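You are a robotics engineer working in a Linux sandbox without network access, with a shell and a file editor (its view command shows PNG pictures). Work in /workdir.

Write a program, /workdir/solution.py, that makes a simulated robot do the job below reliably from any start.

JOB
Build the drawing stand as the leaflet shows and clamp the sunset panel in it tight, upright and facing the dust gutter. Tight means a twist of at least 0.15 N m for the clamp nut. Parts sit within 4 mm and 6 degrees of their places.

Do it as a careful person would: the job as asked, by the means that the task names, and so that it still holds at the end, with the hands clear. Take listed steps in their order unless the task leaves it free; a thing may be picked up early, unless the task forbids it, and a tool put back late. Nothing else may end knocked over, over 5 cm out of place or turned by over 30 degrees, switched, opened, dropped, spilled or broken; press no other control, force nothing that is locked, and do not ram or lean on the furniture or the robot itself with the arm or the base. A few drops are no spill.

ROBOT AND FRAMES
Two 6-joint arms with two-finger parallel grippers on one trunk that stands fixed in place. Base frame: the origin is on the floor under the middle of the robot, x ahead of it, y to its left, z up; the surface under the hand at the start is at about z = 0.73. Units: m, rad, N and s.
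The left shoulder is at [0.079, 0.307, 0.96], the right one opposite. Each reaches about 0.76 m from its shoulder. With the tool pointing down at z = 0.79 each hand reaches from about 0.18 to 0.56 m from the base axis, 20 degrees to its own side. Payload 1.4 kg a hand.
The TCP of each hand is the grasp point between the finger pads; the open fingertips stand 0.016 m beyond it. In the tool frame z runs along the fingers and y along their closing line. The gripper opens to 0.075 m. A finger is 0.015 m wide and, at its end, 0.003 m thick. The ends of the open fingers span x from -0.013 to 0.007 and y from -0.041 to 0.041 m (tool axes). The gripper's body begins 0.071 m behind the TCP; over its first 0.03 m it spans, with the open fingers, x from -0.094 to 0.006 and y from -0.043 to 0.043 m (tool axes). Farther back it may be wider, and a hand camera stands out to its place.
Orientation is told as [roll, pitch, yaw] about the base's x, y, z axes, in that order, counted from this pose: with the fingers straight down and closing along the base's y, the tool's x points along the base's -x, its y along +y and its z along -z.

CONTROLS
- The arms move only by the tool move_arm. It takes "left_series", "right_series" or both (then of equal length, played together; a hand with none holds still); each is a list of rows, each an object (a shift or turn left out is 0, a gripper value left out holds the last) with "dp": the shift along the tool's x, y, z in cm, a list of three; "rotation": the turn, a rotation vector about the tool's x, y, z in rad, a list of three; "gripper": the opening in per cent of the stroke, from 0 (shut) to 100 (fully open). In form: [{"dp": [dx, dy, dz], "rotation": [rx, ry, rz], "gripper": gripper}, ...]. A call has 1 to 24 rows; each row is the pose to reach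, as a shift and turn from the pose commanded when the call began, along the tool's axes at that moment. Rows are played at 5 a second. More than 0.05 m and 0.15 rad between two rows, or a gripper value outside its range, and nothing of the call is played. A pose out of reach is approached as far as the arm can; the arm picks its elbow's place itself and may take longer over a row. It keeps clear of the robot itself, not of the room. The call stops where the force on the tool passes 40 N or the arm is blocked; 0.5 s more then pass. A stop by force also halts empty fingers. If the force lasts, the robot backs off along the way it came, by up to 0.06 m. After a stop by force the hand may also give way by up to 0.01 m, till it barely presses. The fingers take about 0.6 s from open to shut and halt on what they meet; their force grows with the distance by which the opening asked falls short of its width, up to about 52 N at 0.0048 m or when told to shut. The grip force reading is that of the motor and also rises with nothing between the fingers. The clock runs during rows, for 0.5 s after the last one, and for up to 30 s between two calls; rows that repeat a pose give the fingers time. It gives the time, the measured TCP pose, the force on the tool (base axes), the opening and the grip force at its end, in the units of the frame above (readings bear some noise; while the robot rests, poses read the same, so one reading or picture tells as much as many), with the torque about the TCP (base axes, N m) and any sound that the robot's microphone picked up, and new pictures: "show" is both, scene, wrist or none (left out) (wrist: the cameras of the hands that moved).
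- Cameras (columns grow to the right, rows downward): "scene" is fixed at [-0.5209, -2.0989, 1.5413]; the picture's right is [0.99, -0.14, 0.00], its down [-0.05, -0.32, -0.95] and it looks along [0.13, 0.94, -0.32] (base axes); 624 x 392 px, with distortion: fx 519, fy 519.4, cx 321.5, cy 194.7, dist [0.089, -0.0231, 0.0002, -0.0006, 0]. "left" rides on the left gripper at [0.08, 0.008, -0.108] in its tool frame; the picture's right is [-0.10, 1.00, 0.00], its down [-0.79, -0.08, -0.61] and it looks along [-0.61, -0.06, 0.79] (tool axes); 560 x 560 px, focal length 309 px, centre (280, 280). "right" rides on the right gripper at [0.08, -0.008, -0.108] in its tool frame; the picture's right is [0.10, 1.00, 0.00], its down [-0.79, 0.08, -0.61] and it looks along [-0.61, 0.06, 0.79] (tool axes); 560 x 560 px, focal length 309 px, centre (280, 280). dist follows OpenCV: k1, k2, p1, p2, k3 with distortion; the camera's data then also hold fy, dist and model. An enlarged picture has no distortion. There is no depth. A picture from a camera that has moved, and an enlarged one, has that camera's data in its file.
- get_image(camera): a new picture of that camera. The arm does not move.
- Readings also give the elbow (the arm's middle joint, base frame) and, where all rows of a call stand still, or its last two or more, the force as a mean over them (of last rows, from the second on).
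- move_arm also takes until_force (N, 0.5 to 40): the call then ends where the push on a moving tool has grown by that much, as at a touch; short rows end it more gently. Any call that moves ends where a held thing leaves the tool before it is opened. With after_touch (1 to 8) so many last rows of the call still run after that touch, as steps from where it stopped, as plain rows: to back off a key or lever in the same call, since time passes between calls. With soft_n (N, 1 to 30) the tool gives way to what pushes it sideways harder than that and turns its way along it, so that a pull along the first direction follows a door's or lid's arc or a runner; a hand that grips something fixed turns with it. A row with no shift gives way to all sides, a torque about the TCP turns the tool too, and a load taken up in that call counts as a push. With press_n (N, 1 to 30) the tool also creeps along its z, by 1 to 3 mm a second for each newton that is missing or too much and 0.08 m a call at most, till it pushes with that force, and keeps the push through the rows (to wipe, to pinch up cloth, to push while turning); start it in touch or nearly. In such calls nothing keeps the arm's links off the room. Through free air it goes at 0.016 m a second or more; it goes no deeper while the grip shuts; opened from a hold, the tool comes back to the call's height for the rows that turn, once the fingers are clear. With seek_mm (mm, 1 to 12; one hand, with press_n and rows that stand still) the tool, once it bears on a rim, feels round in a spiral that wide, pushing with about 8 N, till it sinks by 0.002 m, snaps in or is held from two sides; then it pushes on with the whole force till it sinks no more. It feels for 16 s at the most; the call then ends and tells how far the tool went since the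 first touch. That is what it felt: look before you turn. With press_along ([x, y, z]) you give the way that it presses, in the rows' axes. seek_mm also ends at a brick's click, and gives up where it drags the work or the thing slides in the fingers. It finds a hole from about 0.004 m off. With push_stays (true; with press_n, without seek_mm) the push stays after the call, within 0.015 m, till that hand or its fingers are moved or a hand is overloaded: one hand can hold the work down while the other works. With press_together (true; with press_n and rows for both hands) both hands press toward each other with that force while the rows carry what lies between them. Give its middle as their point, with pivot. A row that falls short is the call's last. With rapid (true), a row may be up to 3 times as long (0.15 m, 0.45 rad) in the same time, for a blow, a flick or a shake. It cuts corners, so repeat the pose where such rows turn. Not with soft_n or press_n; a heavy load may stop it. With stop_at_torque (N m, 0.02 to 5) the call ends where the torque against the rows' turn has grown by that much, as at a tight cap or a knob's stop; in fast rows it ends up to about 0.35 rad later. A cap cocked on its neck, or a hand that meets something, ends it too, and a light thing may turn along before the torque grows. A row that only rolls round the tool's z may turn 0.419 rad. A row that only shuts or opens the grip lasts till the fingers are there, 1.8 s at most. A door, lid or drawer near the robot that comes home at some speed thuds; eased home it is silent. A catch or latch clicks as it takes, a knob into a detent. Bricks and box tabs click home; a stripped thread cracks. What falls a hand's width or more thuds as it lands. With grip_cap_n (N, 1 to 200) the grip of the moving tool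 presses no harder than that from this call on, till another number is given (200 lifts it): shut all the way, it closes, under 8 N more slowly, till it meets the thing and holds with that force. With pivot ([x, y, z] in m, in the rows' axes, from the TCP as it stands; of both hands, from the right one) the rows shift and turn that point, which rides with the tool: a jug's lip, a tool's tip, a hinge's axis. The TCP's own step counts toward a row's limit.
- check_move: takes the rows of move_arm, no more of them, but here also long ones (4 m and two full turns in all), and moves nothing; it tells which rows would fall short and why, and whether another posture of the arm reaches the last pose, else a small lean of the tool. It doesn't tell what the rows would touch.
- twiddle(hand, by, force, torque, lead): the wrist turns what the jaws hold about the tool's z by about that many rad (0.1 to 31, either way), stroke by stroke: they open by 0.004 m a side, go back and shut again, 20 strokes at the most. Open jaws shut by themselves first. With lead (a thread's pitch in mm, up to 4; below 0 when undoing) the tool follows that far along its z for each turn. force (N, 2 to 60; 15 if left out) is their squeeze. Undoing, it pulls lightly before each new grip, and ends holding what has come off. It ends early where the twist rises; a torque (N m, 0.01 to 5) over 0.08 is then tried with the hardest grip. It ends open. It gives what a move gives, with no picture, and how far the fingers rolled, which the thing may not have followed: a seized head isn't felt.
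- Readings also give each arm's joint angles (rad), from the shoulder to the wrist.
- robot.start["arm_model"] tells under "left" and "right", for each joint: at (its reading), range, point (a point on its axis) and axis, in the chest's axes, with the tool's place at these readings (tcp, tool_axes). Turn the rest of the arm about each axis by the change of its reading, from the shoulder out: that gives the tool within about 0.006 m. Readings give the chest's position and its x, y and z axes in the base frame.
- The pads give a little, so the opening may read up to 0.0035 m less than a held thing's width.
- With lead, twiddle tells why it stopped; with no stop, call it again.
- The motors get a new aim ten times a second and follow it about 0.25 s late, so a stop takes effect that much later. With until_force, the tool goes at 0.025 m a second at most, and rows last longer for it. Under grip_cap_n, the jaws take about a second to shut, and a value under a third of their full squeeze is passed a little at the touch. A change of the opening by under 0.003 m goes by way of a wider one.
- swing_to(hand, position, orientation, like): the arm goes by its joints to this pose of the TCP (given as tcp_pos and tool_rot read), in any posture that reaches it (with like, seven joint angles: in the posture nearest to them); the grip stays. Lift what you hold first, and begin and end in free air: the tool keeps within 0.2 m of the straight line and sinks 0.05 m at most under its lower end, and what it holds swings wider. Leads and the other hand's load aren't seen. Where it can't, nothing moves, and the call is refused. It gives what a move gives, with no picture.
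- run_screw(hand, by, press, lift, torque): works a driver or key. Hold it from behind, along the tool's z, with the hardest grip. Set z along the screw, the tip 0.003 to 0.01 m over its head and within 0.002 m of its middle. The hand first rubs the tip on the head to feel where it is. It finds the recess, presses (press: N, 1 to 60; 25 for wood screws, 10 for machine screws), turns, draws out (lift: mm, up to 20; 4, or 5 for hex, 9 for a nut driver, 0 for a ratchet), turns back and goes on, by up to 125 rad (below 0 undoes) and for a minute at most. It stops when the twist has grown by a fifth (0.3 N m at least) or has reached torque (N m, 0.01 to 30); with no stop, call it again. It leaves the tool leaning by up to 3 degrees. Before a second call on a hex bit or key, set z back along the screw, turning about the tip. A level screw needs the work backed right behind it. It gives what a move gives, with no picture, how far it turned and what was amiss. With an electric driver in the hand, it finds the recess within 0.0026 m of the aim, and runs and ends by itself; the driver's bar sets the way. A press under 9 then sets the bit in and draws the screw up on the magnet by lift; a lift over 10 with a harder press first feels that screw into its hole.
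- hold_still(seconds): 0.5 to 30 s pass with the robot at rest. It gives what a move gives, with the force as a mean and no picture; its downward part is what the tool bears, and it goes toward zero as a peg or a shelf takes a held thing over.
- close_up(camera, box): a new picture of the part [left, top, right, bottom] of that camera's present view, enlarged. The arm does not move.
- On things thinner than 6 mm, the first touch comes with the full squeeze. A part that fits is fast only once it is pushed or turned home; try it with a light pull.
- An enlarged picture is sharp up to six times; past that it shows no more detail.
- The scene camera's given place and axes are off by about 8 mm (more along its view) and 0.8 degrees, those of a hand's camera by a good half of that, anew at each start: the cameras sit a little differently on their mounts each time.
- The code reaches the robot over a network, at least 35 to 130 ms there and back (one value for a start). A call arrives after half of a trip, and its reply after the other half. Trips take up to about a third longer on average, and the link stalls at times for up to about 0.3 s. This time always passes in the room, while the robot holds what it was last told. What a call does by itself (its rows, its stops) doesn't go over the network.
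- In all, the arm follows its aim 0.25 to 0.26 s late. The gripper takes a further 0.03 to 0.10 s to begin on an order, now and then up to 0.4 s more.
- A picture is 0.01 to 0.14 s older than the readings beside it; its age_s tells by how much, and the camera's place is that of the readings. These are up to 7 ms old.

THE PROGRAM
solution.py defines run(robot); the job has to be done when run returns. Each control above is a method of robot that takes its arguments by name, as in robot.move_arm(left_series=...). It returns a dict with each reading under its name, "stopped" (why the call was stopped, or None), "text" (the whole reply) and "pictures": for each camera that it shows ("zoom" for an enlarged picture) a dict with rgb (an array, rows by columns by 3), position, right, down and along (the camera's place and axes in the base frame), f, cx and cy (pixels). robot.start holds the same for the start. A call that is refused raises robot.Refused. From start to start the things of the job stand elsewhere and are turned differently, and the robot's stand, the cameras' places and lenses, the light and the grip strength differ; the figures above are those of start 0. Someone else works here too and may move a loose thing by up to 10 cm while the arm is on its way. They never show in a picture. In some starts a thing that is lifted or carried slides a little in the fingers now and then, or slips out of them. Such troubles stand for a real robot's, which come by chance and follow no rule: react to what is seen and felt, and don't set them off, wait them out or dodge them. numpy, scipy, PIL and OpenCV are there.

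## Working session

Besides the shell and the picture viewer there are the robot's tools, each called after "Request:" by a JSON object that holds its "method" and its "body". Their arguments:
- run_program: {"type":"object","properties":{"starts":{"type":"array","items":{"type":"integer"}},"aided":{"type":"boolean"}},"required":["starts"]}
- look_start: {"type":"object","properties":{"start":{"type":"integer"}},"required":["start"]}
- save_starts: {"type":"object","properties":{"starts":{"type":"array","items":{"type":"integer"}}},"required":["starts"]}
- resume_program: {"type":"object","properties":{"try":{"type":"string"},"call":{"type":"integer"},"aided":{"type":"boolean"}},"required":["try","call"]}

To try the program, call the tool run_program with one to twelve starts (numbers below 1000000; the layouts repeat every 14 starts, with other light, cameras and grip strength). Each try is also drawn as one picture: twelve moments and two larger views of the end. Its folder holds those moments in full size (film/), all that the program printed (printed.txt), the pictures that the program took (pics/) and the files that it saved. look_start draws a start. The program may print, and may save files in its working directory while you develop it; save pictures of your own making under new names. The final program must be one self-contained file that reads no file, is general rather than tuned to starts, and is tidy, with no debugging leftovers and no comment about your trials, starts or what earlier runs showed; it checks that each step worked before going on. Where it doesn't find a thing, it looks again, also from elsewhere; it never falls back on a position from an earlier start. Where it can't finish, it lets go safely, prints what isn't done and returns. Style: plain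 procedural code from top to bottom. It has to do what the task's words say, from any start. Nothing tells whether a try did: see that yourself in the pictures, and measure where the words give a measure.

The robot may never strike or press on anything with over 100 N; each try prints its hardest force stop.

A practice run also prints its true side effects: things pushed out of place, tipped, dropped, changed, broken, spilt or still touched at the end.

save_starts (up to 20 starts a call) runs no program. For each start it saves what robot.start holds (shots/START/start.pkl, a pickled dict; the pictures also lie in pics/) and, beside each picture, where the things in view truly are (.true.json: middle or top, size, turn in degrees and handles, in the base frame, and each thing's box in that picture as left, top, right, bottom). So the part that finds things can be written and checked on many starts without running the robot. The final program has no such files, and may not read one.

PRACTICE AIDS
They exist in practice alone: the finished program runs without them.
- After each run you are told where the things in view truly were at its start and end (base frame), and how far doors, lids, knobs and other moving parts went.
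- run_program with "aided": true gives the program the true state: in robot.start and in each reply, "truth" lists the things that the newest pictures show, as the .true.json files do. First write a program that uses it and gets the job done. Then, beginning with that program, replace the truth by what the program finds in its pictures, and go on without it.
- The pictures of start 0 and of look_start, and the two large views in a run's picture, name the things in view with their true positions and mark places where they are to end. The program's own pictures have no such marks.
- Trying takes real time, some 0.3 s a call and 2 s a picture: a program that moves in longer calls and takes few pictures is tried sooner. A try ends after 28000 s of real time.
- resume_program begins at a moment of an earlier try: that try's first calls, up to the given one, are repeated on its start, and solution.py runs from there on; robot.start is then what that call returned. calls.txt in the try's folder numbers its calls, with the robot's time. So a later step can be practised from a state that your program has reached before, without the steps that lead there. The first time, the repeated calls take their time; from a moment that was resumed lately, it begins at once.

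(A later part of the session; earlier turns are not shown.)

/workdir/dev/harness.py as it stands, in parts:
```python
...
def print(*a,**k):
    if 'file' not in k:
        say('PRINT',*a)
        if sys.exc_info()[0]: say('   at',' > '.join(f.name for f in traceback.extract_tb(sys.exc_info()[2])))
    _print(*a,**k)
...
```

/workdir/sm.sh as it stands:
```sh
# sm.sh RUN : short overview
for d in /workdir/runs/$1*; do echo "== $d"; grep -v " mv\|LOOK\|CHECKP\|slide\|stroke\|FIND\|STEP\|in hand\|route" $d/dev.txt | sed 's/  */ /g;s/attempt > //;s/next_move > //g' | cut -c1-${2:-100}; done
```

Request:
{"method": "run_program", "body": {"starts": [34,27,28,25]}}

```text
start 34: the program ran to its end; ended at 3045 s after 1785 calls; force stops 0; side effects: none; picture: runs/043_start34/film.png
truly, at the start (base frame, m): stand base middle [0.344, -0.092, 0.76], turned 6.0 degrees; stand post middle [0.379, -0.329, 0.748], turned 177.0 degrees; stand post middle [0.435, -0.332, 0.748], turned 177.0 degrees; head rail middle [0.491, -0.335, 0.762], turned -93.0 degrees; grooved ledge middle [0.547, -0.016, 0.751], turned -78.0 degrees; dust gutter middle [0.31, 0.127, 0.744], turned -121.0 degrees; sunset panel middle [0.573, -0.29, 0.829], turned -93.0 degrees; panel clamp middle [0.495, 0.254, 0.75], turned 20.0 degrees; clamp nut middle [0.648, -0.433, 0.746], turned 121.0 degrees; drawing board middle [0.607, -0.091, 0.734], turned -93.0 degrees; press nut middle [0.435, 0.35, 0.737], turned -90.0 degrees; rammer middle [0.502, 0.333, 0.756], turned -90.0 degrees
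truly, at the end (base frame, m): stand base middle [0.289, -0.102, 0.752], turned -90.0 degrees; stand post middle [0.329, -0.031, 0.835], turned -90.0 degrees; stand post middle [0.329, -0.173, 0.835], turned -90.0 degrees; head rail middle [0.324, -0.104, 0.942], turned -103.0 degrees; grooved ledge middle [0.301, -0.102, 0.772], turned -90.0 degrees; dust gutter middle [0.254, -0.103, 0.765], turned 90.0 degrees; sunset panel middle [0.314, -0.104, 0.85], turned -90.0 degrees; panel clamp middle [0.318, -0.103, 0.937], turned -95.0 degrees; clamp nut middle [0.308, -0.099, 0.954], turned 71.0 degrees; press nut middle [0.435, 0.35, 0.737], turned -90.0 degrees; press nut middle [0.435, 0.42, 0.737], turned -90.0 degrees; rammer middle [0.502, 0.385, 0.756], turned -90.0 degrees; rammer middle [0.502, 0.333, 0.756], turned -90.0 degrees; rammer middle [0.502, 0.437, 0.756], turned -90.0 degrees; rammer middle [0.548, 0.359, 0.756], turned -90.0 degrees; rammer holder middle [0.525, 0.385, 0.74], turned -90.0 degrees
Trouble: the gutter does not go into its seat
Trouble: a pose is out of the right arm's reach
Trouble: the nut did not stay in its seat
Trouble: the nut slipped out of the fingers
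Trouble: cannot find the nut
Trouble: cannot find the nut
Trouble: cannot find the nut
Trouble: cannot find the nut
Trouble: cannot find the nut
Trouble: cannot find the nut
Trouble: cannot find the nut
Trouble: cannot find the nut
Trouble: cannot find the nut
Not done: the nut is not in its place; the nut is not tight.

start 27: the program ran to its end; ended at 1634 s after 910 calls; force stops 1, the hardest at 41 N; side effects: none; picture: runs/043_start27/film.png
truly, at the start (base frame, m): stand base middle [0.525, 0.053, 0.761], turned 3.0 degrees; stand post middle [0.483, -0.192, 0.748], turned -179.0 degrees; stand post middle [0.539, -0.191, 0.748], turned -179.0 degrees; head rail middle [0.604, -0.332, 0.761], turned -81.0 degrees; grooved ledge middle [0.346, 0.259, 0.742], turned -126.0 degrees; dust gutter middle [0.484, 0.337, 0.749], turned 105.0 degrees; sunset panel middle [0.674, -0.138, 0.829], turned -89.0 degrees; panel clamp middle [0.673, 0.201, 0.75], turned 101.0 degrees; clamp nut middle [0.334, -0.026, 0.737], turned -49.0 degrees
truly, at the end (base frame, m): stand base middle [0.331, -0.101, 0.752], turned -89.0 degrees; stand post middle [0.372, -0.17, 0.835], turned -90.0 degrees; stand post middle [0.37, -0.03, 0.835], turned -90.0 degrees; head rail middle [0.371, -0.1, 0.933], turned -89.0 degrees; grooved ledge middle [0.342, -0.1, 0.772], turned -89.0 degrees; dust gutter middle [0.296, -0.102, 0.765], turned 91.0 degrees; sunset panel middle [0.348, -0.1, 0.85], turned -89.0 degrees; panel clamp middle [0.378, -0.101, 0.931], turned 93.0 degrees; clamp nut middle [0.371, -0.1, 0.949], turned -11.0 degrees; press nut middle [0.485, 0.5, 0.737], turned -90.0 degrees; rammer middle [0.552, 0.483, 0.756], turned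 -90.0 degrees; press nut middle [0.485, 0.57, 0.737], turned -90.0 degrees; rammer middle [0.552, 0.535, 0.756], turned -90.0 degrees
Trouble: a pose is out of the left arm's reach
Trouble: a pose is out of the right arm's reach
The stand is built and the panel is clamped; the nut took 0.46 N m.

start 28: the program ran to its end; ended at 1278 s after 683 calls; force stops 0; side effects: none; picture: runs/043_start28/film.png
truly, at the start (base frame, m): stand base middle [0.411, 0.019, 0.759], turned -160.0 degrees; stand post middle [0.467, -0.275, 0.748], turned -180.0 degrees; stand post middle [0.523, -0.275, 0.748], turned -180.0 degrees; head rail middle [0.579, -0.275, 0.762], turned -90.0 degrees; grooved ledge middle [0.409, 0.205, 0.749], turned -175.0 degrees; dust gutter middle [0.545, 0.235, 0.749], turned -90.0 degrees; sunset panel middle [0.659, -0.225, 0.829], turned -90.0 degrees; panel clamp middle [0.672, 0.112, 0.75], turned 14.0 degrees; clamp nut middle [0.592, -0.464, 0.737], turned 171.0 degrees; press nut middle [0.485, 0.4, 0.737], turned -90.0 degrees; press nut middle [0.485, 0.47, 0.737], turned -90.0 degrees; rammer middle [0.552, 0.435, 0.756], turned -90.0 degrees; rammer middle [0.552, 0.383, 0.756], turned -90.0 degrees; rammer middle [0.552, 0.487, 0.756], turned -90.0 degrees; rammer holder middle [0.575, 0.435, 0.74], turned -90.0 degrees; rammer middle [0.598, 0.409, 0.756], turned -90.0 degrees
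truly, at the end (base frame, m): stand base middle [0.326, -0.101, 0.752], turned -91.0 degrees; stand post middle [0.365, -0.171, 0.835], turned -92.0 degrees; stand post middle [0.367, -0.031, 0.835], turned -92.0 degrees; head rail middle [0.366, -0.101, 0.933], turned -91.0 degrees; grooved ledge middle [0.338, -0.101, 0.772], turned -91.0 degrees; dust gutter middle [0.291, -0.1, 0.765], turned -91.0 degrees; sunset panel middle [0.348, -0.102, 0.85], turned -91.0 degrees; panel clamp middle [0.359, -0.101, 0.931], turned -89.0 degrees; clamp nut middle [0.366, -0.101, 0.949], turned -177.0 degrees; press nut middle [0.485, 0.4, 0.737], turned -90.0 degrees; rammer middle [0.552, 0.487, 0.756], turned -90.0 degrees
Trouble: the panel does not go into its seat
Trouble: the right arm has no free way
The stand is built and the panel is clamped; the nut took 0.42 N m.

start 25: the program ran to its end; ended at 1575 s after 857 calls; force stops 0; side effects: none; picture: runs/043_start25/film.png
truly, at the start (base frame, m): stand base middle [0.433, 0.035, 0.761], turned 179.0 degrees; stand post middle [0.417, -0.275, 0.748], turned -180.0 degrees; stand post middle [0.473, -0.275, 0.748], turned -180.0 degrees; head rail middle [0.529, -0.275, 0.762], turned -90.0 degrees; grooved ledge middle [0.34, 0.257, 0.748], turned 0.0 degrees; dust gutter middle [0.559, 0.247, 0.749], turned 105.0 degrees; sunset panel middle [0.609, -0.225, 0.829], turned -90.0 degrees; panel clamp middle [0.328, 0.158, 0.741], turned 40.0 degrees; clamp nut middle [0.512, -0.494, 0.737], turned 98.0 degrees; slotted block middle [0.607, -0.225, 0.753], turned -90.0 degrees; drawing board middle [0.632, -0.025, 0.734], turned -90.0 degrees
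truly, at the end (base frame, m): stand base middle [0.314, -0.096, 0.752], turned -87.0 degrees; stand post middle [0.357, -0.164, 0.835], turned -88.0 degrees; stand post middle [0.35, -0.024, 0.835], turned -89.0 degrees; head rail middle [0.353, -0.094, 0.934], turned -88.0 degrees; grooved ledge middle [0.325, -0.095, 0.772], turned -88.0 degrees; dust gutter middle [0.28, -0.098, 0.765], turned 93.0 degrees; sunset panel middle [0.335, -0.092, 0.85], turned -88.0 degrees; panel clamp middle [0.346, -0.095, 0.931], turned -88.0 degrees; clamp nut middle [0.353, -0.094, 0.949], turned 151.0 degrees; press nut middle [0.435, 0.4, 0.737], turned -90.0 degrees; press nut middle [0.435, 0.47, 0.737], turned -90.0 degrees; rammer middle [0.502, 0.383, 0.756], turned -90.0 degrees; rammer middle [0.502, 0.435, 0.756], turned -90.0 degrees; rammer middle [0.502, 0.487, 0.756], turned -90.0 degrees; rammer middle [0.548, 0.409, 0.756], turned -90.0 degrees; rammer holder middle [0.525, 0.435, 0.74], turned -90.0 degrees
Trouble: the gutter does not go into its seat
The stand is built and the panel is clamped; the nut took 0.35 N m.
```

```bash
cd /workdir; head -16 tmp/top.txt | cut -c1-90; grep END runs/043*/dev.txt; ./sm.sh 043_start34 | awk '$1>500' | head -120
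```

```text
  PID USER      PR  NI    VIRT    RES    SHR S  %CPU  %MEM     TIME+ COMMAND
    1 root      10 -10   71624  18124  10020 S   0.0   0.4   1:35.88 process_a+
    2 root      20   0       0      0      0 S   0.0   0.0   0:00.00 kthreadd
    3 root      20   0       0      0      0 S   0.0   0.0   0:00.00 pool_work+
    4 root       0 -20       0      0      0 I   0.0   0.0   0:00.00 kworker/R+
    5 root       0 -20       0      0      0 I   0.0   0.0   0:00.00 kworker/R+
    6 root       0 -20       0      0      0 I   0.0   0.0   0:00.00 kworker/R+
--
  PID USER      PR  NI    VIRT    RES    SHR S  %CPU  %MEM     TIME+ COMMAND
 7993 agent     20   0  601508 288904  55952 S  19.8   7.1   1:38.85 python3.13
 8013 agent     20   0  591464 279088  56168 S  11.5   6.8   1:16.50 python3.13
 8009 agent     20   0  609060 296616  56124 S   9.0   7.3   1:30.18 python3.13
 8005 agent     20   0  634692 322296  56164 S   6.2   7.9   1:20.47 python3.13
  438 root      20   0   32572  16672   5544 S   0.6   0.4   1:54.96 python3.13
    1 root      10 -10   71112  17644  10020 S   0.6   0.4   1:36.23 process_a+
--
runs/043_start25/dev.txt:857 END real 2366s cpu 251
runs/043_start27/dev.txt:910 END real 2413s cpu 285
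runs/043_start28/dev.txt:683 END real 2017s cpu 284
runs/043_start34/dev.txt:1785 END real 4151s cpu 687
== /workdir/runs/043_start34
503 lowered [-1 -1] [ 1.7 -1.1 15. 1.7 -1.1 15.1 1.7 -0.7 13.2 1.7 -0.7 13.1]
509 home [-0.6 -1.2 0.7 -0.7 -1.2 0.6 -0.7 -0.4 0.7 -0.6 -0.4 0.8]
513 released True [-0.2 -0.8 0.5 -0.4 -0.8 0.4 -0.3 0.8 0.9 -0.2 0.8 1. ]
513 TAKE panel right [ 84. 0. 61.9 0. 523.6 0. ] skew 0.30 cost 1.3 True
543 lowered [ 1 -1] [-4.5 2.9 20.8 -4.4 2.9 20.9 -4.5 2.4 16.1 -4.5 2.4 16.1]
545 stuck [-0.8 4.9 15.8 -0.8 4.9 16. -0.8 5. 15.1 -0.8 5. 15. ]
555 lowered [-1 -1] [ 2.1 -1.1 6.9 2.1 -1.1 6.9 2.1 -0.5 9. 2.1 -0.5 9. ]
560 home [ 1.3 -0.5 -1.7 1.3 -0.5 -1.7 1.3 0.4 -1.4 1.3 0.4 -1.4]
564 released True [ 1.6 -0.7 -0.3 1.6 -0.7 -0.3 1.5 0.2 -0.3 1.6 0.2 -0.3]
564 TAKE clamp left [ -2.5 0. 20.4 0. -436.3 0. ] skew 0.00 cost 0.3 True
598 lowered [-1 -1] [-0.8 -2.3 18.8 -0.8 -2.3 19. ]
604 home [ 0.3 -2.5 0.8 0.3 -2.6 0.5]
608 released True [-0.5 -0.9 0.3 -0.5 -1.1 0.4]
635 TAKE nut right [ 0. 6. 19.4 -410.4 -410.4 -1531.6] skew 0.00 cost 0.4 True
640 PRINT Trouble: a pose is out of the right arm's reach
640 at add_part > take > take > glide > postures_for
667 TAKE nut right [ -4.2 -4.2 19.4 205.5 -496.2 767. ] skew 0.00 cost 0.4 True
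693 lowered [-1 -1] [ 0.6 -1.9 3.7 0.6 -2. 3.7]
697 home [ 0. 0.4 -0.4 0. 0.5 -0.2]
701 released True [ 4.1 3.9 -3.5 4.1 3.9 -3.4]
701 PRINT Trouble: the nut did not stay in its seat
701 at add_part > fit_part
728 TAKE nut right [ 1.5 -0.9 18.8 228.3 -61.2 2609.4] skew 0.00 cost 0.1 True
774 lowered [ 1 -1] [-3. -2.1 9.6 -3. -2.3 9.8]
776 stuck [ 2.7 0.7 10.9 2.8 0.8 9.2]
797 lowered [-1 -1] [-2.7 -0.6 10.3 -2.7 -0.7 10.5]
799 stuck [-1.6 0.2 9.9 -1.6 -0.1 10. ]
822 lowered [ 1 -1] [-0.8 -1.9 8.5 -0.8 -2. 8.7]
824 stuck [-11.4 1.2 -4. -10.7 2.1 0.4]
845 PRINT Trouble: the nut slipped out of the fingers
845 at add_part > fit_part > put_into_seat > put_into_seat > line_up > settle > glide > go_through >
951 PRINT Trouble: cannot find the nut
951 at survey
1055 PRINT Trouble: cannot find the nut
1055 at survey
1159 PRINT Trouble: cannot find the nut
1159 at survey
1263 PRINT Trouble: cannot find the nut
1263 at survey
1367 PRINT Trouble: cannot find the nut
1367 at survey
1471 PRINT Trouble: cannot find the nut
1471 at survey
1575 PRINT Trouble: cannot find the nut
1575 at survey
1679 PRINT Trouble: cannot find the nut
1679 at survey
1783 PRINT Trouble: cannot find the nut
1783 at survey
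1785 PRINT Not done: the nut is not in its place; the nut is not tight.
1785 END real 4151s cpu 687
```

```bash
cd /workdir && awk '$1>=689 && $1<=740' runs/043_start34/dev.txt | awk '$1<=702 || $1>=727' | sed 's/  */ /g' | cut -c1-130; cd dev; OMP_NUM_THREADS=1 python ov.py 043_start34 692 696 697 700 701 -c 3 -s 520
```

```text
689 LOOK l f1062 rail 98,93/2/88 clamp 86,81/0/98 block 91,86/0/60 panel 67,38/1/53 nut 87,82/1/49
690 mv r8 p[332.6 -97.5 981.5] F[-1.4 -0.8 -0.9] M[0.0, 0.0, 0.01] w24.7 g56 
691 LOOK r f309 rail 90,80/1/108 clamp 82,75/0/98 !panel 55,13/1/72 board 92,84/1/53 nut 68,61/0/51
692 LOOK l f1062 rail 96,90/2/88 clamp 78,67/0/97 block 91,89/1/59 !panel 64,23/0/53 nut 93,89/1/49
693 mv r24 p[330.4 -98.5 973.6] F[0.9 1.5 0.5] M[0.0, 0.03, 0.02] w24.7 g55 
693 lowered [-1 -1] [ 0.6 -1.9 3.7 0.6 -2. 3.7]
694 mv r7 p[329.5 -98.2 973.5] F[ 1.3 0.6 -0.4] M[-0.01, 0.01, 0.0] w24.7 g55 
695 mv r5 p[329.7 -97. 970.1] F[0.5 1.2 4.9] M[0.26, 0.13, 0.0] w24.7 g55 
695 slide [-0.9 -2.4 0. -0.9 -2.4 0.2]
696 LOOK r f309 rail 86,81/10/98 clamp 67,61/1/90 !panel 38,30/6/75 board 92,84/1/52 nut 80,76/0/51
697 LOOK l f1062 rail 81,42/1/74 clamp 65,55/0/89 block 95,90/7/46 !panel 40,16/0/49 nut 83,79/1/49
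697 home [ 0. 0.4 -0.4 0. 0.5 -0.2]
698 mv r1 p[329.8 -97.1 968.9] F[ 0.7 -0.3 1.3] M[0.02, 0.01, 0.02] w37.7 g0 
699 mv r6 p[ 321.3 -90.3 1006.6] F[-0.2 -1.2 -0.9] M[0.02, -0.01, 0.01] w37.7 g0 
700 LOOK r f309 rail 97,94/1/98 clamp 87,78/0/87 !panel 56,13/1/72 block 96,85/1/30 board 98,92/1/60 nut 77,77/3/63
701 LOOK l f1050 rail 96,84/2/82 clamp 82,73/0/92 block 89,84/2/79 !panel 70,22/1/54 nut 87,85/2/65
701 released True [ 4.1 3.9 -3.5 4.1 3.9 -3.4]
701 PRINT Trouble: the nut did not stay in its seat
701 at attempt > next_move > next_move > add_part > fit_part
702 mv r9 p[ 279.8 -379.9 1071.1] F[1.8 0.1 1.6] M[-0.04, 0.02, -0.02] w37.7 g0 
727 mv r5 p[ 289.4 -364.8 1067.8] F[ 2.5 -0.5 1.7] M[-0.05, -0.05, -0.04] w74.6 g0 
728 LOOK r f309 post2 100,92/1/32 block 93,82/1/126 board 88,72/1/78 !panel 25,22/0/60 ledge 96,88/3/25 base 80,71/0/26 rail 88,83
728 FIND base least 0.86 None (array([ 287.9, -101. , 731.5]), -91)
728 FIND nut least 0.40 None (array([ 331.6, -106.6, 946.2]), -76)
728 FIND base least 0.86 None (array([ 287.9, -101. , 731.5]), -91)
728 FIND nut least 0.40 None (array([ 331.6, -106.6, 946.2]), -76)
728 CHECKPOINT 728 real 2007s
728 STEP ['nut']
728 TAKE nut right [ 1.5 -0.9 18.8 228.3 -61.2 2609.4] skew 0.00 cost 0.1 True
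729 mv l1 p[ 278. 378. 1070.9] F[-0.1 -0.8 0.2] M[0.01, 0.0, 0.0] w75.0 g0 
730 mv r13 p[ 332.1 -112.7 1018.1] F[-2.5 -1.7 -1.9] M[0.03, -0.01, -0.04] w74.6 g0 
731 LOOK r f309 rail 90,73/1/86 base 95,88/1/42 !ledge 35,38/0/31 !panel 32,12/0/58 board 76,71/1/50 gutter 76,73/5/68 clamp 80,75
732 mv r5 p[ 327.9 -101.8 987.7] F[1.7 0.6 1.3] M[-0.02, 0.02, 0.03] w50.7 g0 
733 LOOK r f309 rail 89,84/2/83 base 92,88/2/41 !panel 20,14/0/53 ledge 90,66/1/30 !gutter 53,48/3/63 clamp 86,80/1/67 nut 70,61/0
734 mv r11 p[328.3 -96.9 967.6] F[-0.4 -0.1 -0.2] M[0.0, 0.02, -0.01] w50.7 g0 
735 mv r1 p[328.2 -97.2 967.2] F[0. 1.1 0. ] M[0.01, -0.01, -0.03] w26.5 g56 
736 mv r6 p[ 327.9 -101.8 1016.3] F[-2.4 -0.7 -1.7] M[-0.01, 0.0, -0.03] w26.5 g56 
737 LOOK r f309 !rail 21,19/4/47 base 80,60/1/45 !panel 47,38/2/42 gutter 76,57/4/64 !clamp 18,14/0/85 nut 77,75/1/44
737 in hand [ 0.6 0.3 0.9 9.1 28.6 -1.7]
737 route 0.015 [1016 996] 0.0s
738 mv r3 p[ 327.5 -100.7 994.7] F[ 2.3 1.3 -0.5] M[-0.02, 0.05, 0.04] w26.5 g56 
739 LOOK r f309 !rail 20,20/1/58 base 61,52/1/44 !panel 16,18/0/50 ledge 68,40/6/50 !clamp 16,11/0/93 gutter 57,47/1/66 nut 77,75/
740 mv r9 p[ 328.5 -100.9 988.2] F[1.6 1.8 3.5] M[-0.12, 0.1, 0.0] w26.5 g55 
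```

View /workdir/tmp/a.png

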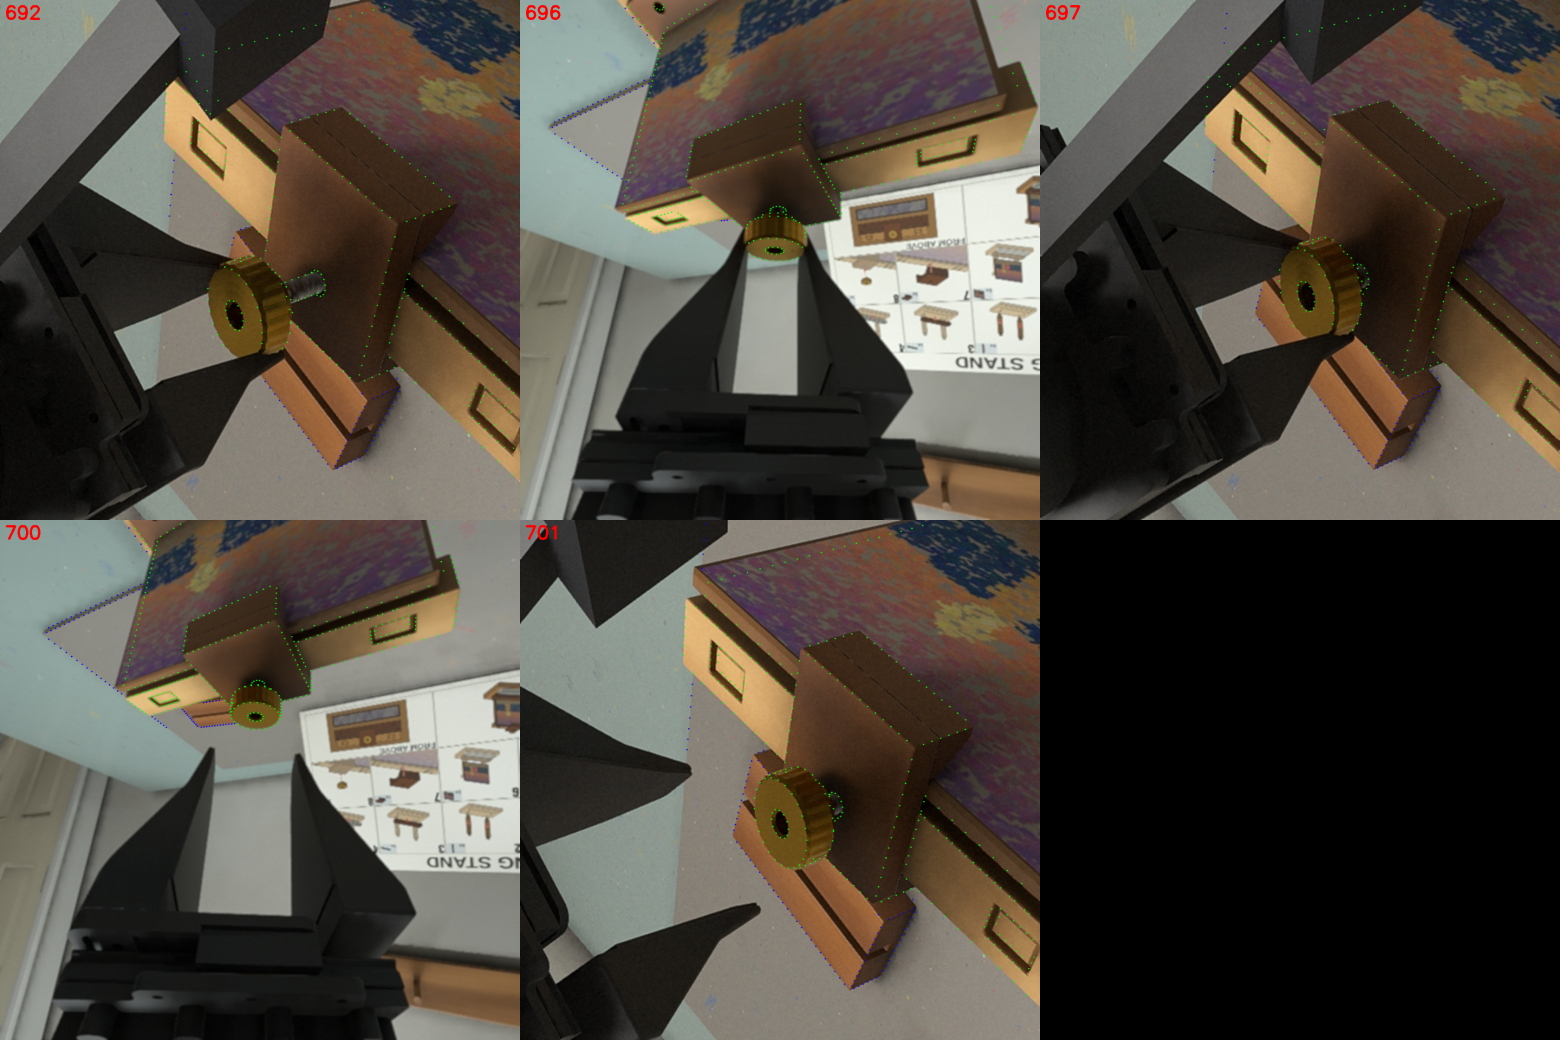

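```bash
cd /workdir && ./sm.sh 043_start27 110 | grep -v "home\|released" ; grep "FIND clamp" runs/043_start27/dev.txt; grep -m1 -B4 "stopped in" runs/043_start27/dev.txt | sed 's/  */ /g;s/M\[[^]]*\]//g' | cut -c1-170
```

```text
== /workdir/runs/043_start27
26 TAKE nut left [ 0. 0. 19. -0. -0. -2356.2] skew 0.00 cost 21.6 [320. 90. 730.]
41 CARRY [523.9 53.7 739.6] [350.1 -40. 735.2] cost 5.4
60 carried [ -6.7 2.5 2.3 4.8 6.6 132.3]
60 CARRY [342.9 -39.3 737.2] [ 325. -100. 730.] cost 2.6
81 carried [0.8 3. 0. 0. 0. 3.8]
81 TAKE post 1 right [ 0. 8.4 -71.1 -1702.1 1702.1 793.7] skew 0.00 cost 0.9 True
112 lowered [ 1 -1] [-0.3 2.1 19.2 -0.3 2.1 19.1 -0.3 2.2 19.1 -0.3 2.2 19.1]
114 stuck [ 1.5 -1.3 20.2 1.4 -1.3 20.4 1.4 -1.4 20.5 1.5 -1.4 20.3]
123 lowered [-1 -1] [-0.3 -0.3 16. -0.4 -0.3 16. -0.4 -0.4 16. -0.3 -0.4 16. ]
134 TAKE post 2 right [ 0. 8.4 -52.1 -1702.1 1702.1 793.7] skew 0.00 cost 0.8 True
158 lowered [ 1 -1] [ 0.3 0.1 15.7 0.3 0.1 15.7 0.3 0. 15.7 0.3 0. 15.7]
169 TAKE ledge left [ -31. 0. 21.9 0. -174.5 0. ] skew 0.15 cost 4.8 True
194 lowered [-1 -1] [-1.1 0.1 9.3 -1.2 0.1 9.4 -1.2 0.6 9.4 -1.1 0.6 9.4]
203 TAKE gutter left [-0. 0. 23. 0. -0. 0.] skew 0.00 cost 0.1 True
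228 lowered [-1 -1] [-1.6 -4. 3.2 -1.7 -4. 2.7 -1.7 -3.6 1.5 -1.6 -3.6 2. ]
256 lowered [ 1 -1] [-1.6 3. 5.3 -1.6 3. 5.5 -1.6 2.7 4.9 -1.6 2.7 4.7]
258 stuck [-0.3 3.1 4.4 -0.2 3.1 4.6 -0.2 2.6 8.3 -0.3 2.6 8. ]
282 lowered [-1 -1] [-0.2 -2. 3. -0.4 -2. 2.9 -0.4 -1.3 3. -0.2 -1.3 3.1]
295 lowered [ 1 -1] [-0.9 0.9 4.4 -1.1 0.9 4.9 -1.1 1.6 4.3 -0.9 1.6 3.8]
297 stuck [0.3 1.4 4. 0.3 1.4 4.5 0.2 1.6 7.8 0.3 1.6 7.3]
326 lowered [-1 -1] [ 1.7 -4.9 5.9 1.3 -4.9 5.8 1.3 -2.6 6.1 1.7 -2.6 6.2]
328 stuck [-0.5 -6. 4.6 -0.9 -6. 4.4 -1. -3.4 8.3 -0.5 -3.4 8.5]
359 PRINT Trouble: a pose is out of the left arm's reach
359 at add_part > fit_part > put_into_seat > put_into_seat > bearing > postures_for
393 TAKE gutter left [ 1.6 -0. 22.9 273.8 -0. 3129.6] skew 0.00 cost 0.3 True
421 lowered [ 1 -1] [-4.1 -1. -0.9 -4.2 -1. -0.8 -4.2 -0.8 1.8 -4.1 -0.8 1.7]
435 lowered [ 1 -1] [-4.2 1.1 2.9 -4.2 1.1 2.6 -4.2 0.7 6.3 -4.2 0.7 6.6]
437 stuck [-3.1 1.6 6.7 -3.1 1.6 6.5 -3.1 1.8 5. -3.1 1.8 5.3]
460 lowered [-1 -1] [ 1.3 -0.7 6. 1.6 -0.7 5.7 1.6 -2.4 4.7 1.3 -2.4 5. ]
462 stuck [ 1.6 0.9 7.2 1.8 0.9 7. 1.9 -0.4 1. 1.7 -0.4 1.3]
483 lowered [ 1 -1] [ 3.9 -1.1 4.8 3.6 -1.1 4.6 3.7 0.4 1.6 3.9 0.4 1.8]
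503 lowered [-1 -1] [-3.3 0.4 0.5 -3.2 0.4 0.5 -3.1 -0.3 1.8 -3.3 -0.3 1.7]
519 lowered [-1 -1] [-3.4 -0.2 1.8 -3.2 -0.2 1.8 -3.2 -1.3 4.4 -3.4 -1.3 4.4]
527 TAKE rail right [-0. 0. 20. 0. -0. 0.] skew 0.15 cost 0.9 True
551 lowered [ 1 -1] [-2.1 0.4 17.1 -2.1 0.4 17. -2.1 0.2 18.8 -2.1 0.2 18.8]
579 lowered [-1 -1] [ 0.5 -0.6 14.3 0.5 -0.6 14.3 0.5 -0.3 15. 0.5 -0.3 15. ]
586 PRINT Trouble: a pose is out of the right arm's reach
586 at add_part > fit_part > let_go > glide > postures_for
613 TAKE panel left [ -90.6 0. 72.8 0. -1309. 0. ] skew 0.40 cost 2.0 True
649 lowered [-1 -1] [ 1.9 2.3 15.1 2. 2.3 15.1 1.9 0.3 18.3 1.9 0.3 18.2]
651 stuck [ 2. 4.1 16. 2. 4.1 16.1 2. 2.3 19.3 1.9 2.3 19.2]
672 lowered [ 1 -1] [-2.6 -2.6 7.9 -2.7 -2.6 7.8 -2.7 -1.4 6.4 -2.6 -1.4 6.5]
681 TAKE clamp left [ 0. -8.1 21.6 -546.3 -546.3 -1500.9] skew 0.00 cost 0.7 True
702 lowered [ 1 -1] [ 0.7 1.4 18.6 0.7 1.4 18.5]
712 TAKE nut right [ 0.4 -0.8 19. 45.7 79.1 -1046.5] skew 0.00 cost 0.1 True
740 lowered [ 1 -1] [0.9 1.7 3. 0.9 1.6 3. ]
910 PRINT The stand is built and the panel is clamped; the nut took 0.46 N m.
910 END real 2413s cpu 285
26 FIND clamp least 0.30 2.23 (array([673.5, 202. , 738.3]), 102)
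51 mv l6 p[603.6 62.6 796. ] F[-0.2 -0.6 -0.7]  w30.3 g0 r6 p[439.4 58.3 796.3] F[0.8 0.1 0.2]  w30.3 g0 
52 mv l1 p[602.9 61. 795.7] F[-2.7 0.7 2.3]  w5.6 g50 r1 p[440.7 58.7 796.4] F[-1.7 -1.3 0.1]  w5.2 g50 
53 mv l3 p[595.3 64.4 799.7] F[ 4.7 -2.4 -6.5]  w5.6 g50 r3 p[433.8 54.6 802.6] F[-0.8 0.5 -7.5]  w5.6 g50 
54 mv l15 p[413.2 -14.1 798.8] F[ 4.4 -1.8 -6.3]  w5.6 g50 r15 p[267.1 -60.3 800.7] F[ 1.9 1.2 -8.3]  w5.6 g50 
55 mv l5 p[410.6 -12.9 794.1] F[-0.3 1.1 2.4]  w5.6 g50 r5 p[263.6 -61.4 789.4] F[-2.5 -5.1 12.8]  w5.6 g50 stopped in row 5 (right hand): the force on the tool passed it
```

```bash
cd /workdir && awk '$1>=681 && $1<=712' runs/043_start27/dev.txt | grep -v " mv" | sed 's/  */ /g' | cut -c1-150; cd dev; OMP_NUM_THREADS=1 python ov.py 043_start27 $(awk '$1>=681 && $1<=712 && /LOOK/{print $1}' ../runs/043_start27/dev.txt | sed -n '1p;3p;8p;11p;12p') -c 3 -s 520
```

```text
681 LOOK r f502 ledge 100,97/2/97 rail 88,86/1/108 base 96,89/1/26 board 90,91/5/60 panel 97,93/6/107 gutter 100,66/4/47
681 released True [-1.4 -0. 1.7 -1.4 -0. 1.7 -1.4 -0.2 2. -1.4 -0.2 2. ]
681 CHECKPOINT 681 real 1801s
681 STEP ['clamp']
681 TAKE clamp left [ 0. -8.1 21.6 -546.3 -546.3 -1500.9] skew 0.00 cost 0.7 True
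685 LOOK l f309 clamp 96,92/1/96
687 LOOK l f309 clamp 93,88/0/96
691 LOOK l f309 clamp 92,82/2/84
691 in hand [ 2.5 -0.5 0.6 2.2 1.1 7.8]
691 route 0.015 [804 943 987] 0.3s
693 LOOK l f309 !rail 68,61/23/139 !block 42,38/4/45 clamp 86,83/8/84 panel 100,80/3/61
696 LOOK l f309 rail 99,97/0/111 clamp 90,83/0/84 panel 100,95/1/79
697 LOOK r f1069 clamp 90,84/1/95 rail 93,83/2/62 panel 80,66/0/26
700 LOOK l f309 rail 95,89/2/109 clamp 88,76/1/84 panel 98,91/1/80
701 LOOK r f1069 clamp 94,91/0/97 rail 92,81/1/55 panel 88,66/0/26
702 lowered [ 1 -1] [ 0.7 1.4 18.6 0.7 1.4 18.5]
704 slide [2.1 2.4 7.8 2.1 2.3 7.7]
705 slide [0.9 2.4 0.5 0.9 2.3 0.5]
706 slide [ 0.7 1.2 -0.8 0.7 1.2 -0.8]
707 LOOK l f309 rail 95,88/1/106 panel 98,93/1/87 clamp 82,67/0/58
708 LOOK r f957 rail 97,93/0/72 clamp 88,83/1/70 panel 90,66/1/44
708 home [ 1.1 1. -0.1 1.1 0.8 -0.1]
711 LOOK l f309 rail 99,97/1/110 panel 94,92/7/86 clamp 87,79/1/73
712 LOOK r f962 rail 97,93/0/73 clamp 91,85/1/83 panel 100,66/0/41
712 released True [ 1. 1. -0.2 1. 0.8 -0.1]
712 CHECKPOINT 712 real 1875s
712 STEP ['nut']
712 TAKE nut right [ 0.4 -0.8 19. 45.7 79.1 -1046.5] skew 0.00 cost 0.1 True
```

View /workdir/tmp/a.png

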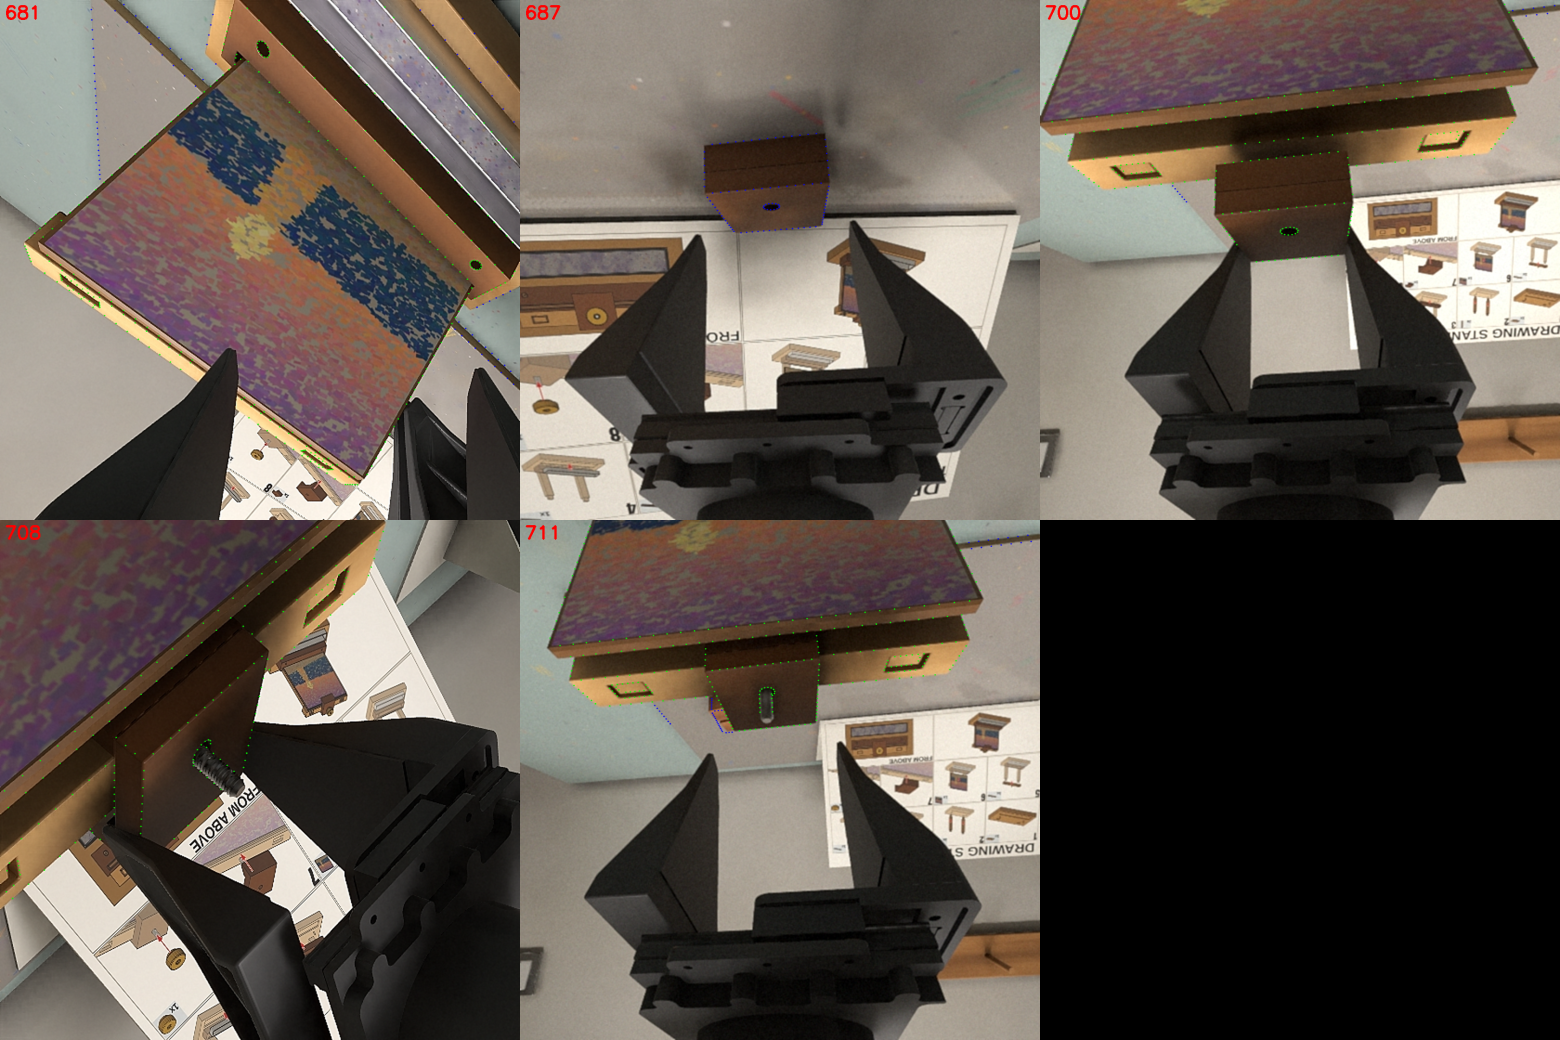

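```bash
cd /workdir && cat > dev/seats.py <<'E'
import sys,glob,re,numpy as np
for d in sorted(glob.glob('/workdir/runs/%s*'%sys.argv[1])):
    print('==',d[14:],end='');on=False
    for l in open(d+'/dev.txt'):
        if ' TAKE' in l:
            on=len(sys.argv)<3 or any(k in l for k in sys.argv[2:])
            if on: print('\n'+re.sub(r' +',' ',re.sub(r'\.\d?(?=[ \]])','',l.strip()).replace('TAKE ','')),end=': ')
        m=re.match(r'(\d+) (lowered|stuck|home|released).*\[(.*)\]',l)
        if m and on:
            v=np.array(m[3].split(),float).reshape(-1,3)
            print('%s(%.1f %.1f %.1f)'%({'lowered':'| '+m[1]+'L'}.get(m[2],m[2][0]),*v[:,:2].mean(0),v[:,2].max()),end=' ')
        if 'PRINT' in l or 'CARRY' in l: print('\n  '+l.strip()[:70],end=' ')
        if '    at ' in l: print('@',' '.join(l.split(' > ')[-4:]).strip(),end=' ')
    print()
E
python dev/seats.py 043 gutter panel | grep -v "cannot find"
```

```text
== 043_start25
  26 CARRY [430.7  35.1 739.9] [ 313.3 -100.   730. ] cost 2.6 
164 gutter left [ 0 -0 23 0 -0 3141] skew 0.00 cost 0 True: | 209L(1.9 0.6 2.5) h(4.2 0.1 1.2) | 219L(3.0 0.9 2.1) h(5.0 0.4 3.4) h(4.9 0.1 2.9) h(5.5 0.3 2.6) | 241L(1.8 0.5 2.6) h(4.2 -0.9 2.9) h(5.6 -0.7 2.7) h(5.8 -0.9 3.4) | 276L(-4.2 -2.3 6.2) s(-2.5 -4.2 8.3) | 297L(3.1 1.1 2.8) h(6.2 0.1 3.2) | 327L(3.0 0.8 3.0) h(6.2 -0.4 2.6) | 350L(0.9 0.6 3.9) h(3.4 0.1 3.6) | 360L(3.3 0.4 3.0) h(6.2 -0.1 2.6) 
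  366 PRINT Trouble: the gutter does not go into its seat @ add_part fit_part put_into_seat put_into_seat 
399 gutter right [ 5 -0 24 680 -0 3067] skew 0.00 cost 0 True: | 425L(2.4 -1.4 1.2) h(2.2 -1.0 1.5) | 440L(1.6 -1.8 1.4) h(1.6 -0.5 1.3) | 450L(1.6 -0.6 2.1) h(1.6 0.3 1.1) r(1.7 -0.2 -0.4) 
581 panel left [ -90 0 72 0 -1309 0 ] skew 0.25 cost 1 True: | 619L(-2.6 0.3 8.6) h(-1.7 -0.5 1.0) r(-2.0 -0.5 0.1) 
  857 PRINT The stand is built and the panel is clamped; the nut took 0. 
== 043_start27
  41 CARRY [523.9  53.7 739.6] [350.1 -40.  735.2] cost 5.4 
  60 CARRY [342.9 -39.3 737.2] [ 325. -100.  730.] cost 2.6 
203 gutter left [-0 0 23 0 -0 0] skew 0.00 cost 0 True: | 228L(-1.6 -3.8 3.2) h(0.9 -3.1 7.9) | 256L(-1.6 2.8 5.5) s(-0.2 2.9 8.3) | 282L(-0.3 -1.6 3.1) h(1.6 0.4 8.2) | 295L(-1.0 1.2 4.9) s(0.3 1.5 7.8) | 326L(1.5 -3.8 6.2) s(-0.7 -4.7 8.5) 
  359 PRINT Trouble: a pose is out of the left arm's reach @ put_into_seat put_into_seat bearing postures_for 
393 gutter left [ 1 -0 22 273 -0 3129] skew 0.00 cost 0 True: | 421L(-4.2 -0.9 1.8) h(-3.1 -0.4 1.6) | 435L(-4.2 0.9 6.6) s(-3.1 1.7 6.7) | 460L(1.4 -1.5 6.0) s(1.8 0.2 7.2) | 483L(3.8 -0.4 4.8) h(6.4 -0.1 7.3) | 503L(-3.2 0.1 1.8) h(-3.1 0.3 2.1) | 519L(-3.3 -0.8 4.4) h(-2.9 0.2 1.9) r(0.6 0.6 -0.5) 
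  586 PRINT Trouble: a pose is out of the right arm's reach @ fit_part let_go glide postures_for 
613 panel left [ -90 0 72 0 -1309 0 ] skew 0.40 cost 2 True: | 649L(1.9 1.3 18.3) s(2.0 3.2 19.3) | 672L(-2.6 -2.0 7.9) h(-1.3 -2.1 0.8) r(-1.4 -0.1 2.0) 
  910 PRINT The stand is built and the panel is clamped; the nut took 0. 
== 043_start28
  26 CARRY [410.2  19.  738.8] [ 325. -100.  730.] cost 2.0 
174 gutter left [ -1 0 22 0 -174 0 ] skew 0.00 cost 0 True: | 196L(-3.9 -5.7 5.6) s(-4.1 -7.2 6.4) | 206L(0.5 1.4 1.1) h(0.6 -1.4 0.9) | 220L(-2.7 -0.5 5.8) s(-2.2 -1.5 6.3) | 242L(-1.0 0.3 2.7) h(-1.1 -0.8 2.0) | 264L(-1.6 0.9 1.2) h(-2.0 -0.8 2.2) r(1.3 -1.4 -0.6) 
302 panel right [ 86 0 59 0 1047 0 ] skew 0.50 cost 2 True: | 328L(-1.4 0.2 16.8) s(0.4 0.7 16.0) | 341L(-0.6 -0.1 16.7) s(1.0 0.6 15.7) | 349L(-0.2 -1.5 14.9) h(1.4 -0.8 13.8) h(0.8 -0.5 15.3) | 366L(-0.8 -0.0 15.7) s(0.6 0.7 16.0) | 374L(-1.4 -1.1 16.1) s(0.6 0.5 15.2) | 382L(-1.6 -0.9 16.5) s(0.1 0.0 16.0) | 393L(-2.4 -0.4 15.2) s(-0.6 0.6 14.5) h(-1.5 1.1 15.2) h(-2.2 0.1 14.5) h(-2.8 0.2 14.8) 
  409 PRINT Trouble: the panel does not go into its seat @ add_part fit_part put_into_seat put_into_seat 
  409 PRINT Trouble: the right arm has no free way @ survey look_around park travel | 426L(1.5 -1.1 8.4) h(1.4 -1.3 -0.3) r(1.8 -0.4 2.2) 
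  683 PRINT The stand is built and the panel is clamped; the nut took 0. 
== 043_start34
26 gutter left [-0 0 23 0 -0 0] skew 0.15 cost 22 [320 180 730]: 
  42 CARRY [343.9 -91.5 739.9] [ 288. -100.  730.] cost 1.4 
159 gutter left [ 0 -0 23 0 -0 3141] skew 0.00 cost 0 True: | 186L(4.2 -0.2 4.7) h(8.4 -0.2 4.9) | 202L(-3.8 -2.4 3.9) s(-2.2 -3.5 4.4) | 215L(4.3 -2.3 3.9) h(8.6 -2.9 4.5) | 225L(-3.6 -1.9 4.7) s(-4.9 -3.8 5.6) | 239L(5.5 0.2 3.9) h(8.8 -0.1 4.5) | 253L(-2.5 -1.1 4.3) h(-1.4 -1.3 4.3) | 272L(4.0 -0.8 4.1) h(8.5 -0.2 5.3) 
  278 PRINT Trouble: the gutter does not go into its seat @ add_part fit_part put_into_seat put_into_seat 
312 gutter right [ -2 0 22 0 -261 0 ] skew 0.00 cost 0 True: | 343L(-0.8 -0.2 2.5) h(-1.8 0.1 2.9) h(-1.5 0.3 3.0) h(-1.2 0.1 2.3) | 369L(0.5 -1.1 2.9) h(-0.5 -0.2 2.9) h(-0.4 -0.4 2.5) h(-0.4 -0.4 2.3) | 400L(0.8 -1.1 2.3) h(-0.4 -0.1 2.8) h(-0.4 -0.2 2.7) h(-0.3 -0.2 2.3) | 423L(0.3 -1.7 2.6) h(-0.4 -0.6 2.5) h(-0.4 -0.3 2.3) h(-0.4 -0.3 2.2) | 452L(0.1 -1.3 1.9) h(-0.4 -0.5 1.8) | 467L(-0.9 -0.8 1.6) h(-1.0 0.1 2.3) h(-0.4 0.0 2.0) r(-0.3 -0.0 1.0) 
513 panel right [ 84 0 61 0 523 0 ] skew 0.30 cost 1 True: | 543L(-4.5 2.6 20.9) s(-0.8 5.0 16.0) | 555L(2.1 -0.8 9.0) h(1.3 -0.0 -1.4) r(1.6 -0.2 -0.3) 
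  640 PRINT Trouble: a pose is out of the right arm's reach @ take take glide postures_for 
  701 PRINT Trouble: the nut did not stay in its seat @ next_move next_move add_part fit_part 
  845 PRINT Trouble: the nut slipped out of the fingers @ glide go_through play check_holds 
  1785 PRINT Not done: the nut is not in its place; the nut is not tight 
```

```bash
cd /workdir && awk '$1>=322 && $1<=343' runs/043_start28/dev.txt | sed 's/  */ /g' | cut -c1-150; cd dev; OMP_NUM_THREADS=1 python ov.py 043_start28 340 342 343 -c 3 -s 640
```

```text
322 LOOK r f309 base 96,92/2/95 ledge 90,84/1/64 gutter 64,66/1/137 post2 65,60/1/43 board 100,83/1/44 panel 98,84/0/72 rail 95,87/2/69
323 LOOK l f442 ledge 90,91/1/121 panel 71,63/7/131 clamp 77,74/1/58 gutter 100,66/1/43
324 mv r8 p[ 343.1 -189.2 845.5] F[ 0. 0.2 -2.3] M[-0.09, -0.01, -0.01] w5.6 g52 
325 mv r8 p[ 342.7 -188.7 845.2] F[-1. 0.8 -0.4] M[-0.12, -0.03, 0.01] w5.6 g52 
326 LOOK r f309 base 96,92/1/95 ledge 88,85/1/70 gutter 66,68/1/138 post2 64,61/0/45 board 100,84/0/45 panel 98,84/0/72 rail 90,74/0/70
327 LOOK l f444 ledge 93,89/0/118 panel 72,66/2/130 clamp 77,72/0/63 gutter 100,66/0/41
328 mv r24 p[ 348.4 -188. 841.1] F[ 0.3 -0.5 2.1] M[-0.12, 0.03, 0.05] w5.6 g52 
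328 lowered [-1 -1] [-1.4 0.8 16.8 -1.4 0.8 16.7 -1.4 -0.5 13.6 -1.4 -0.5 13.7]
329 LOOK r f309 base 96,87/0/80 ledge 93,81/0/45 gutter 75,69/3/94 board 100,81/0/34 panel 98,84/1/72 rail 86,83/2/37
330 LOOK l f456 ledge 89,82/0/112 panel 86,85/5/105 clamp 77,71/2/110 gutter 100,66/1/38
330 stuck [ 0.3 1.2 16. 0.4 1.2 15.9 0.4 0.2 13.3 0.3 0.2 13.4]
331 mv r7 p[ 348.6 -188.1 841.9] F[-0.5 0.4 0.3] M[-0.08, 0.03, -0.01] w5.6 g52 
332 mv r8 p[ 348.3 -188.2 847.3] F[ 0.5 -0.8 -1.3] M[-0.14, 0.01, 0.04] w5.6 g52 
333 mv r15 p[ 341.1 -188.1 845. ] F[ 2.2 -1.1 -3.1] M[-0.14, 0.02, 0.05] w5.6 g52 
334 mv r8 p[ 342.2 -188.3 844.5] F[-1.8 1.1 -0.4] M[-0.15, 0.02, 0.04] w5.6 g52 
335 LOOK r f309 base 96,92/0/95 ledge 89,85/1/66 gutter 64,67/1/131 post2 61,58/1/44 board 100,83/0/44 panel 97,84/1/72 rail 89,78/0/67
336 LOOK l f445 ledge 95,91/0/116 panel 67,63/6/131 clamp 80,75/2/60 gutter 100,66/0/41
337 mv r8 p[ 342.4 -188.8 844.8] F[-1.5 1.3 0.3] M[-0.18, 0.0, 0.03] w5.6 g51 
338 mv r8 p[ 342.4 -188.5 844.8] F[ 0.4 -0.4 -1.5] M[-0.15, 0.02, 0.01] w5.6 g52 
339 LOOK r f309 base 96,92/0/96 ledge 90,85/1/70 gutter 68,71/1/131 post2 68,65/0/45 board 100,84/1/45 panel 98,84/0/72 rail 91,82/0/68
340 LOOK l f445 ledge 93,90/0/116 panel 72,58/2/130 clamp 75,72/0/61 gutter 100,66/0/39
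341 mv r24 p[ 347.8 -188.6 841.4] F[ 0.1 -1.2 1.5] M[-0.13, 0.01, 0.03] w5.6 g52 
341 lowered [ 1 -1] [-0.6 0.3 16.7 -0.6 0.3 16.7 -0.6 -0.6 13.9 -0.6 -0.6 13.9]
342 LOOK r f309 base 97,90/0/78 ledge 95,80/0/44 gutter 75,70/3/94 post2 80,60/1/25 board 100,81/0/35 panel 100,84/1/72 rail 97,94/1/38
343 LOOK l f456 ledge 90,84/0/112 panel 82,82/3/107 clamp 79,73/1/108 gutter 100,66/0/37
343 stuck [ 1. 1.1 15.7 1. 1.1 15.7 1. -0. 13.3 1. -0. 13.4]
```

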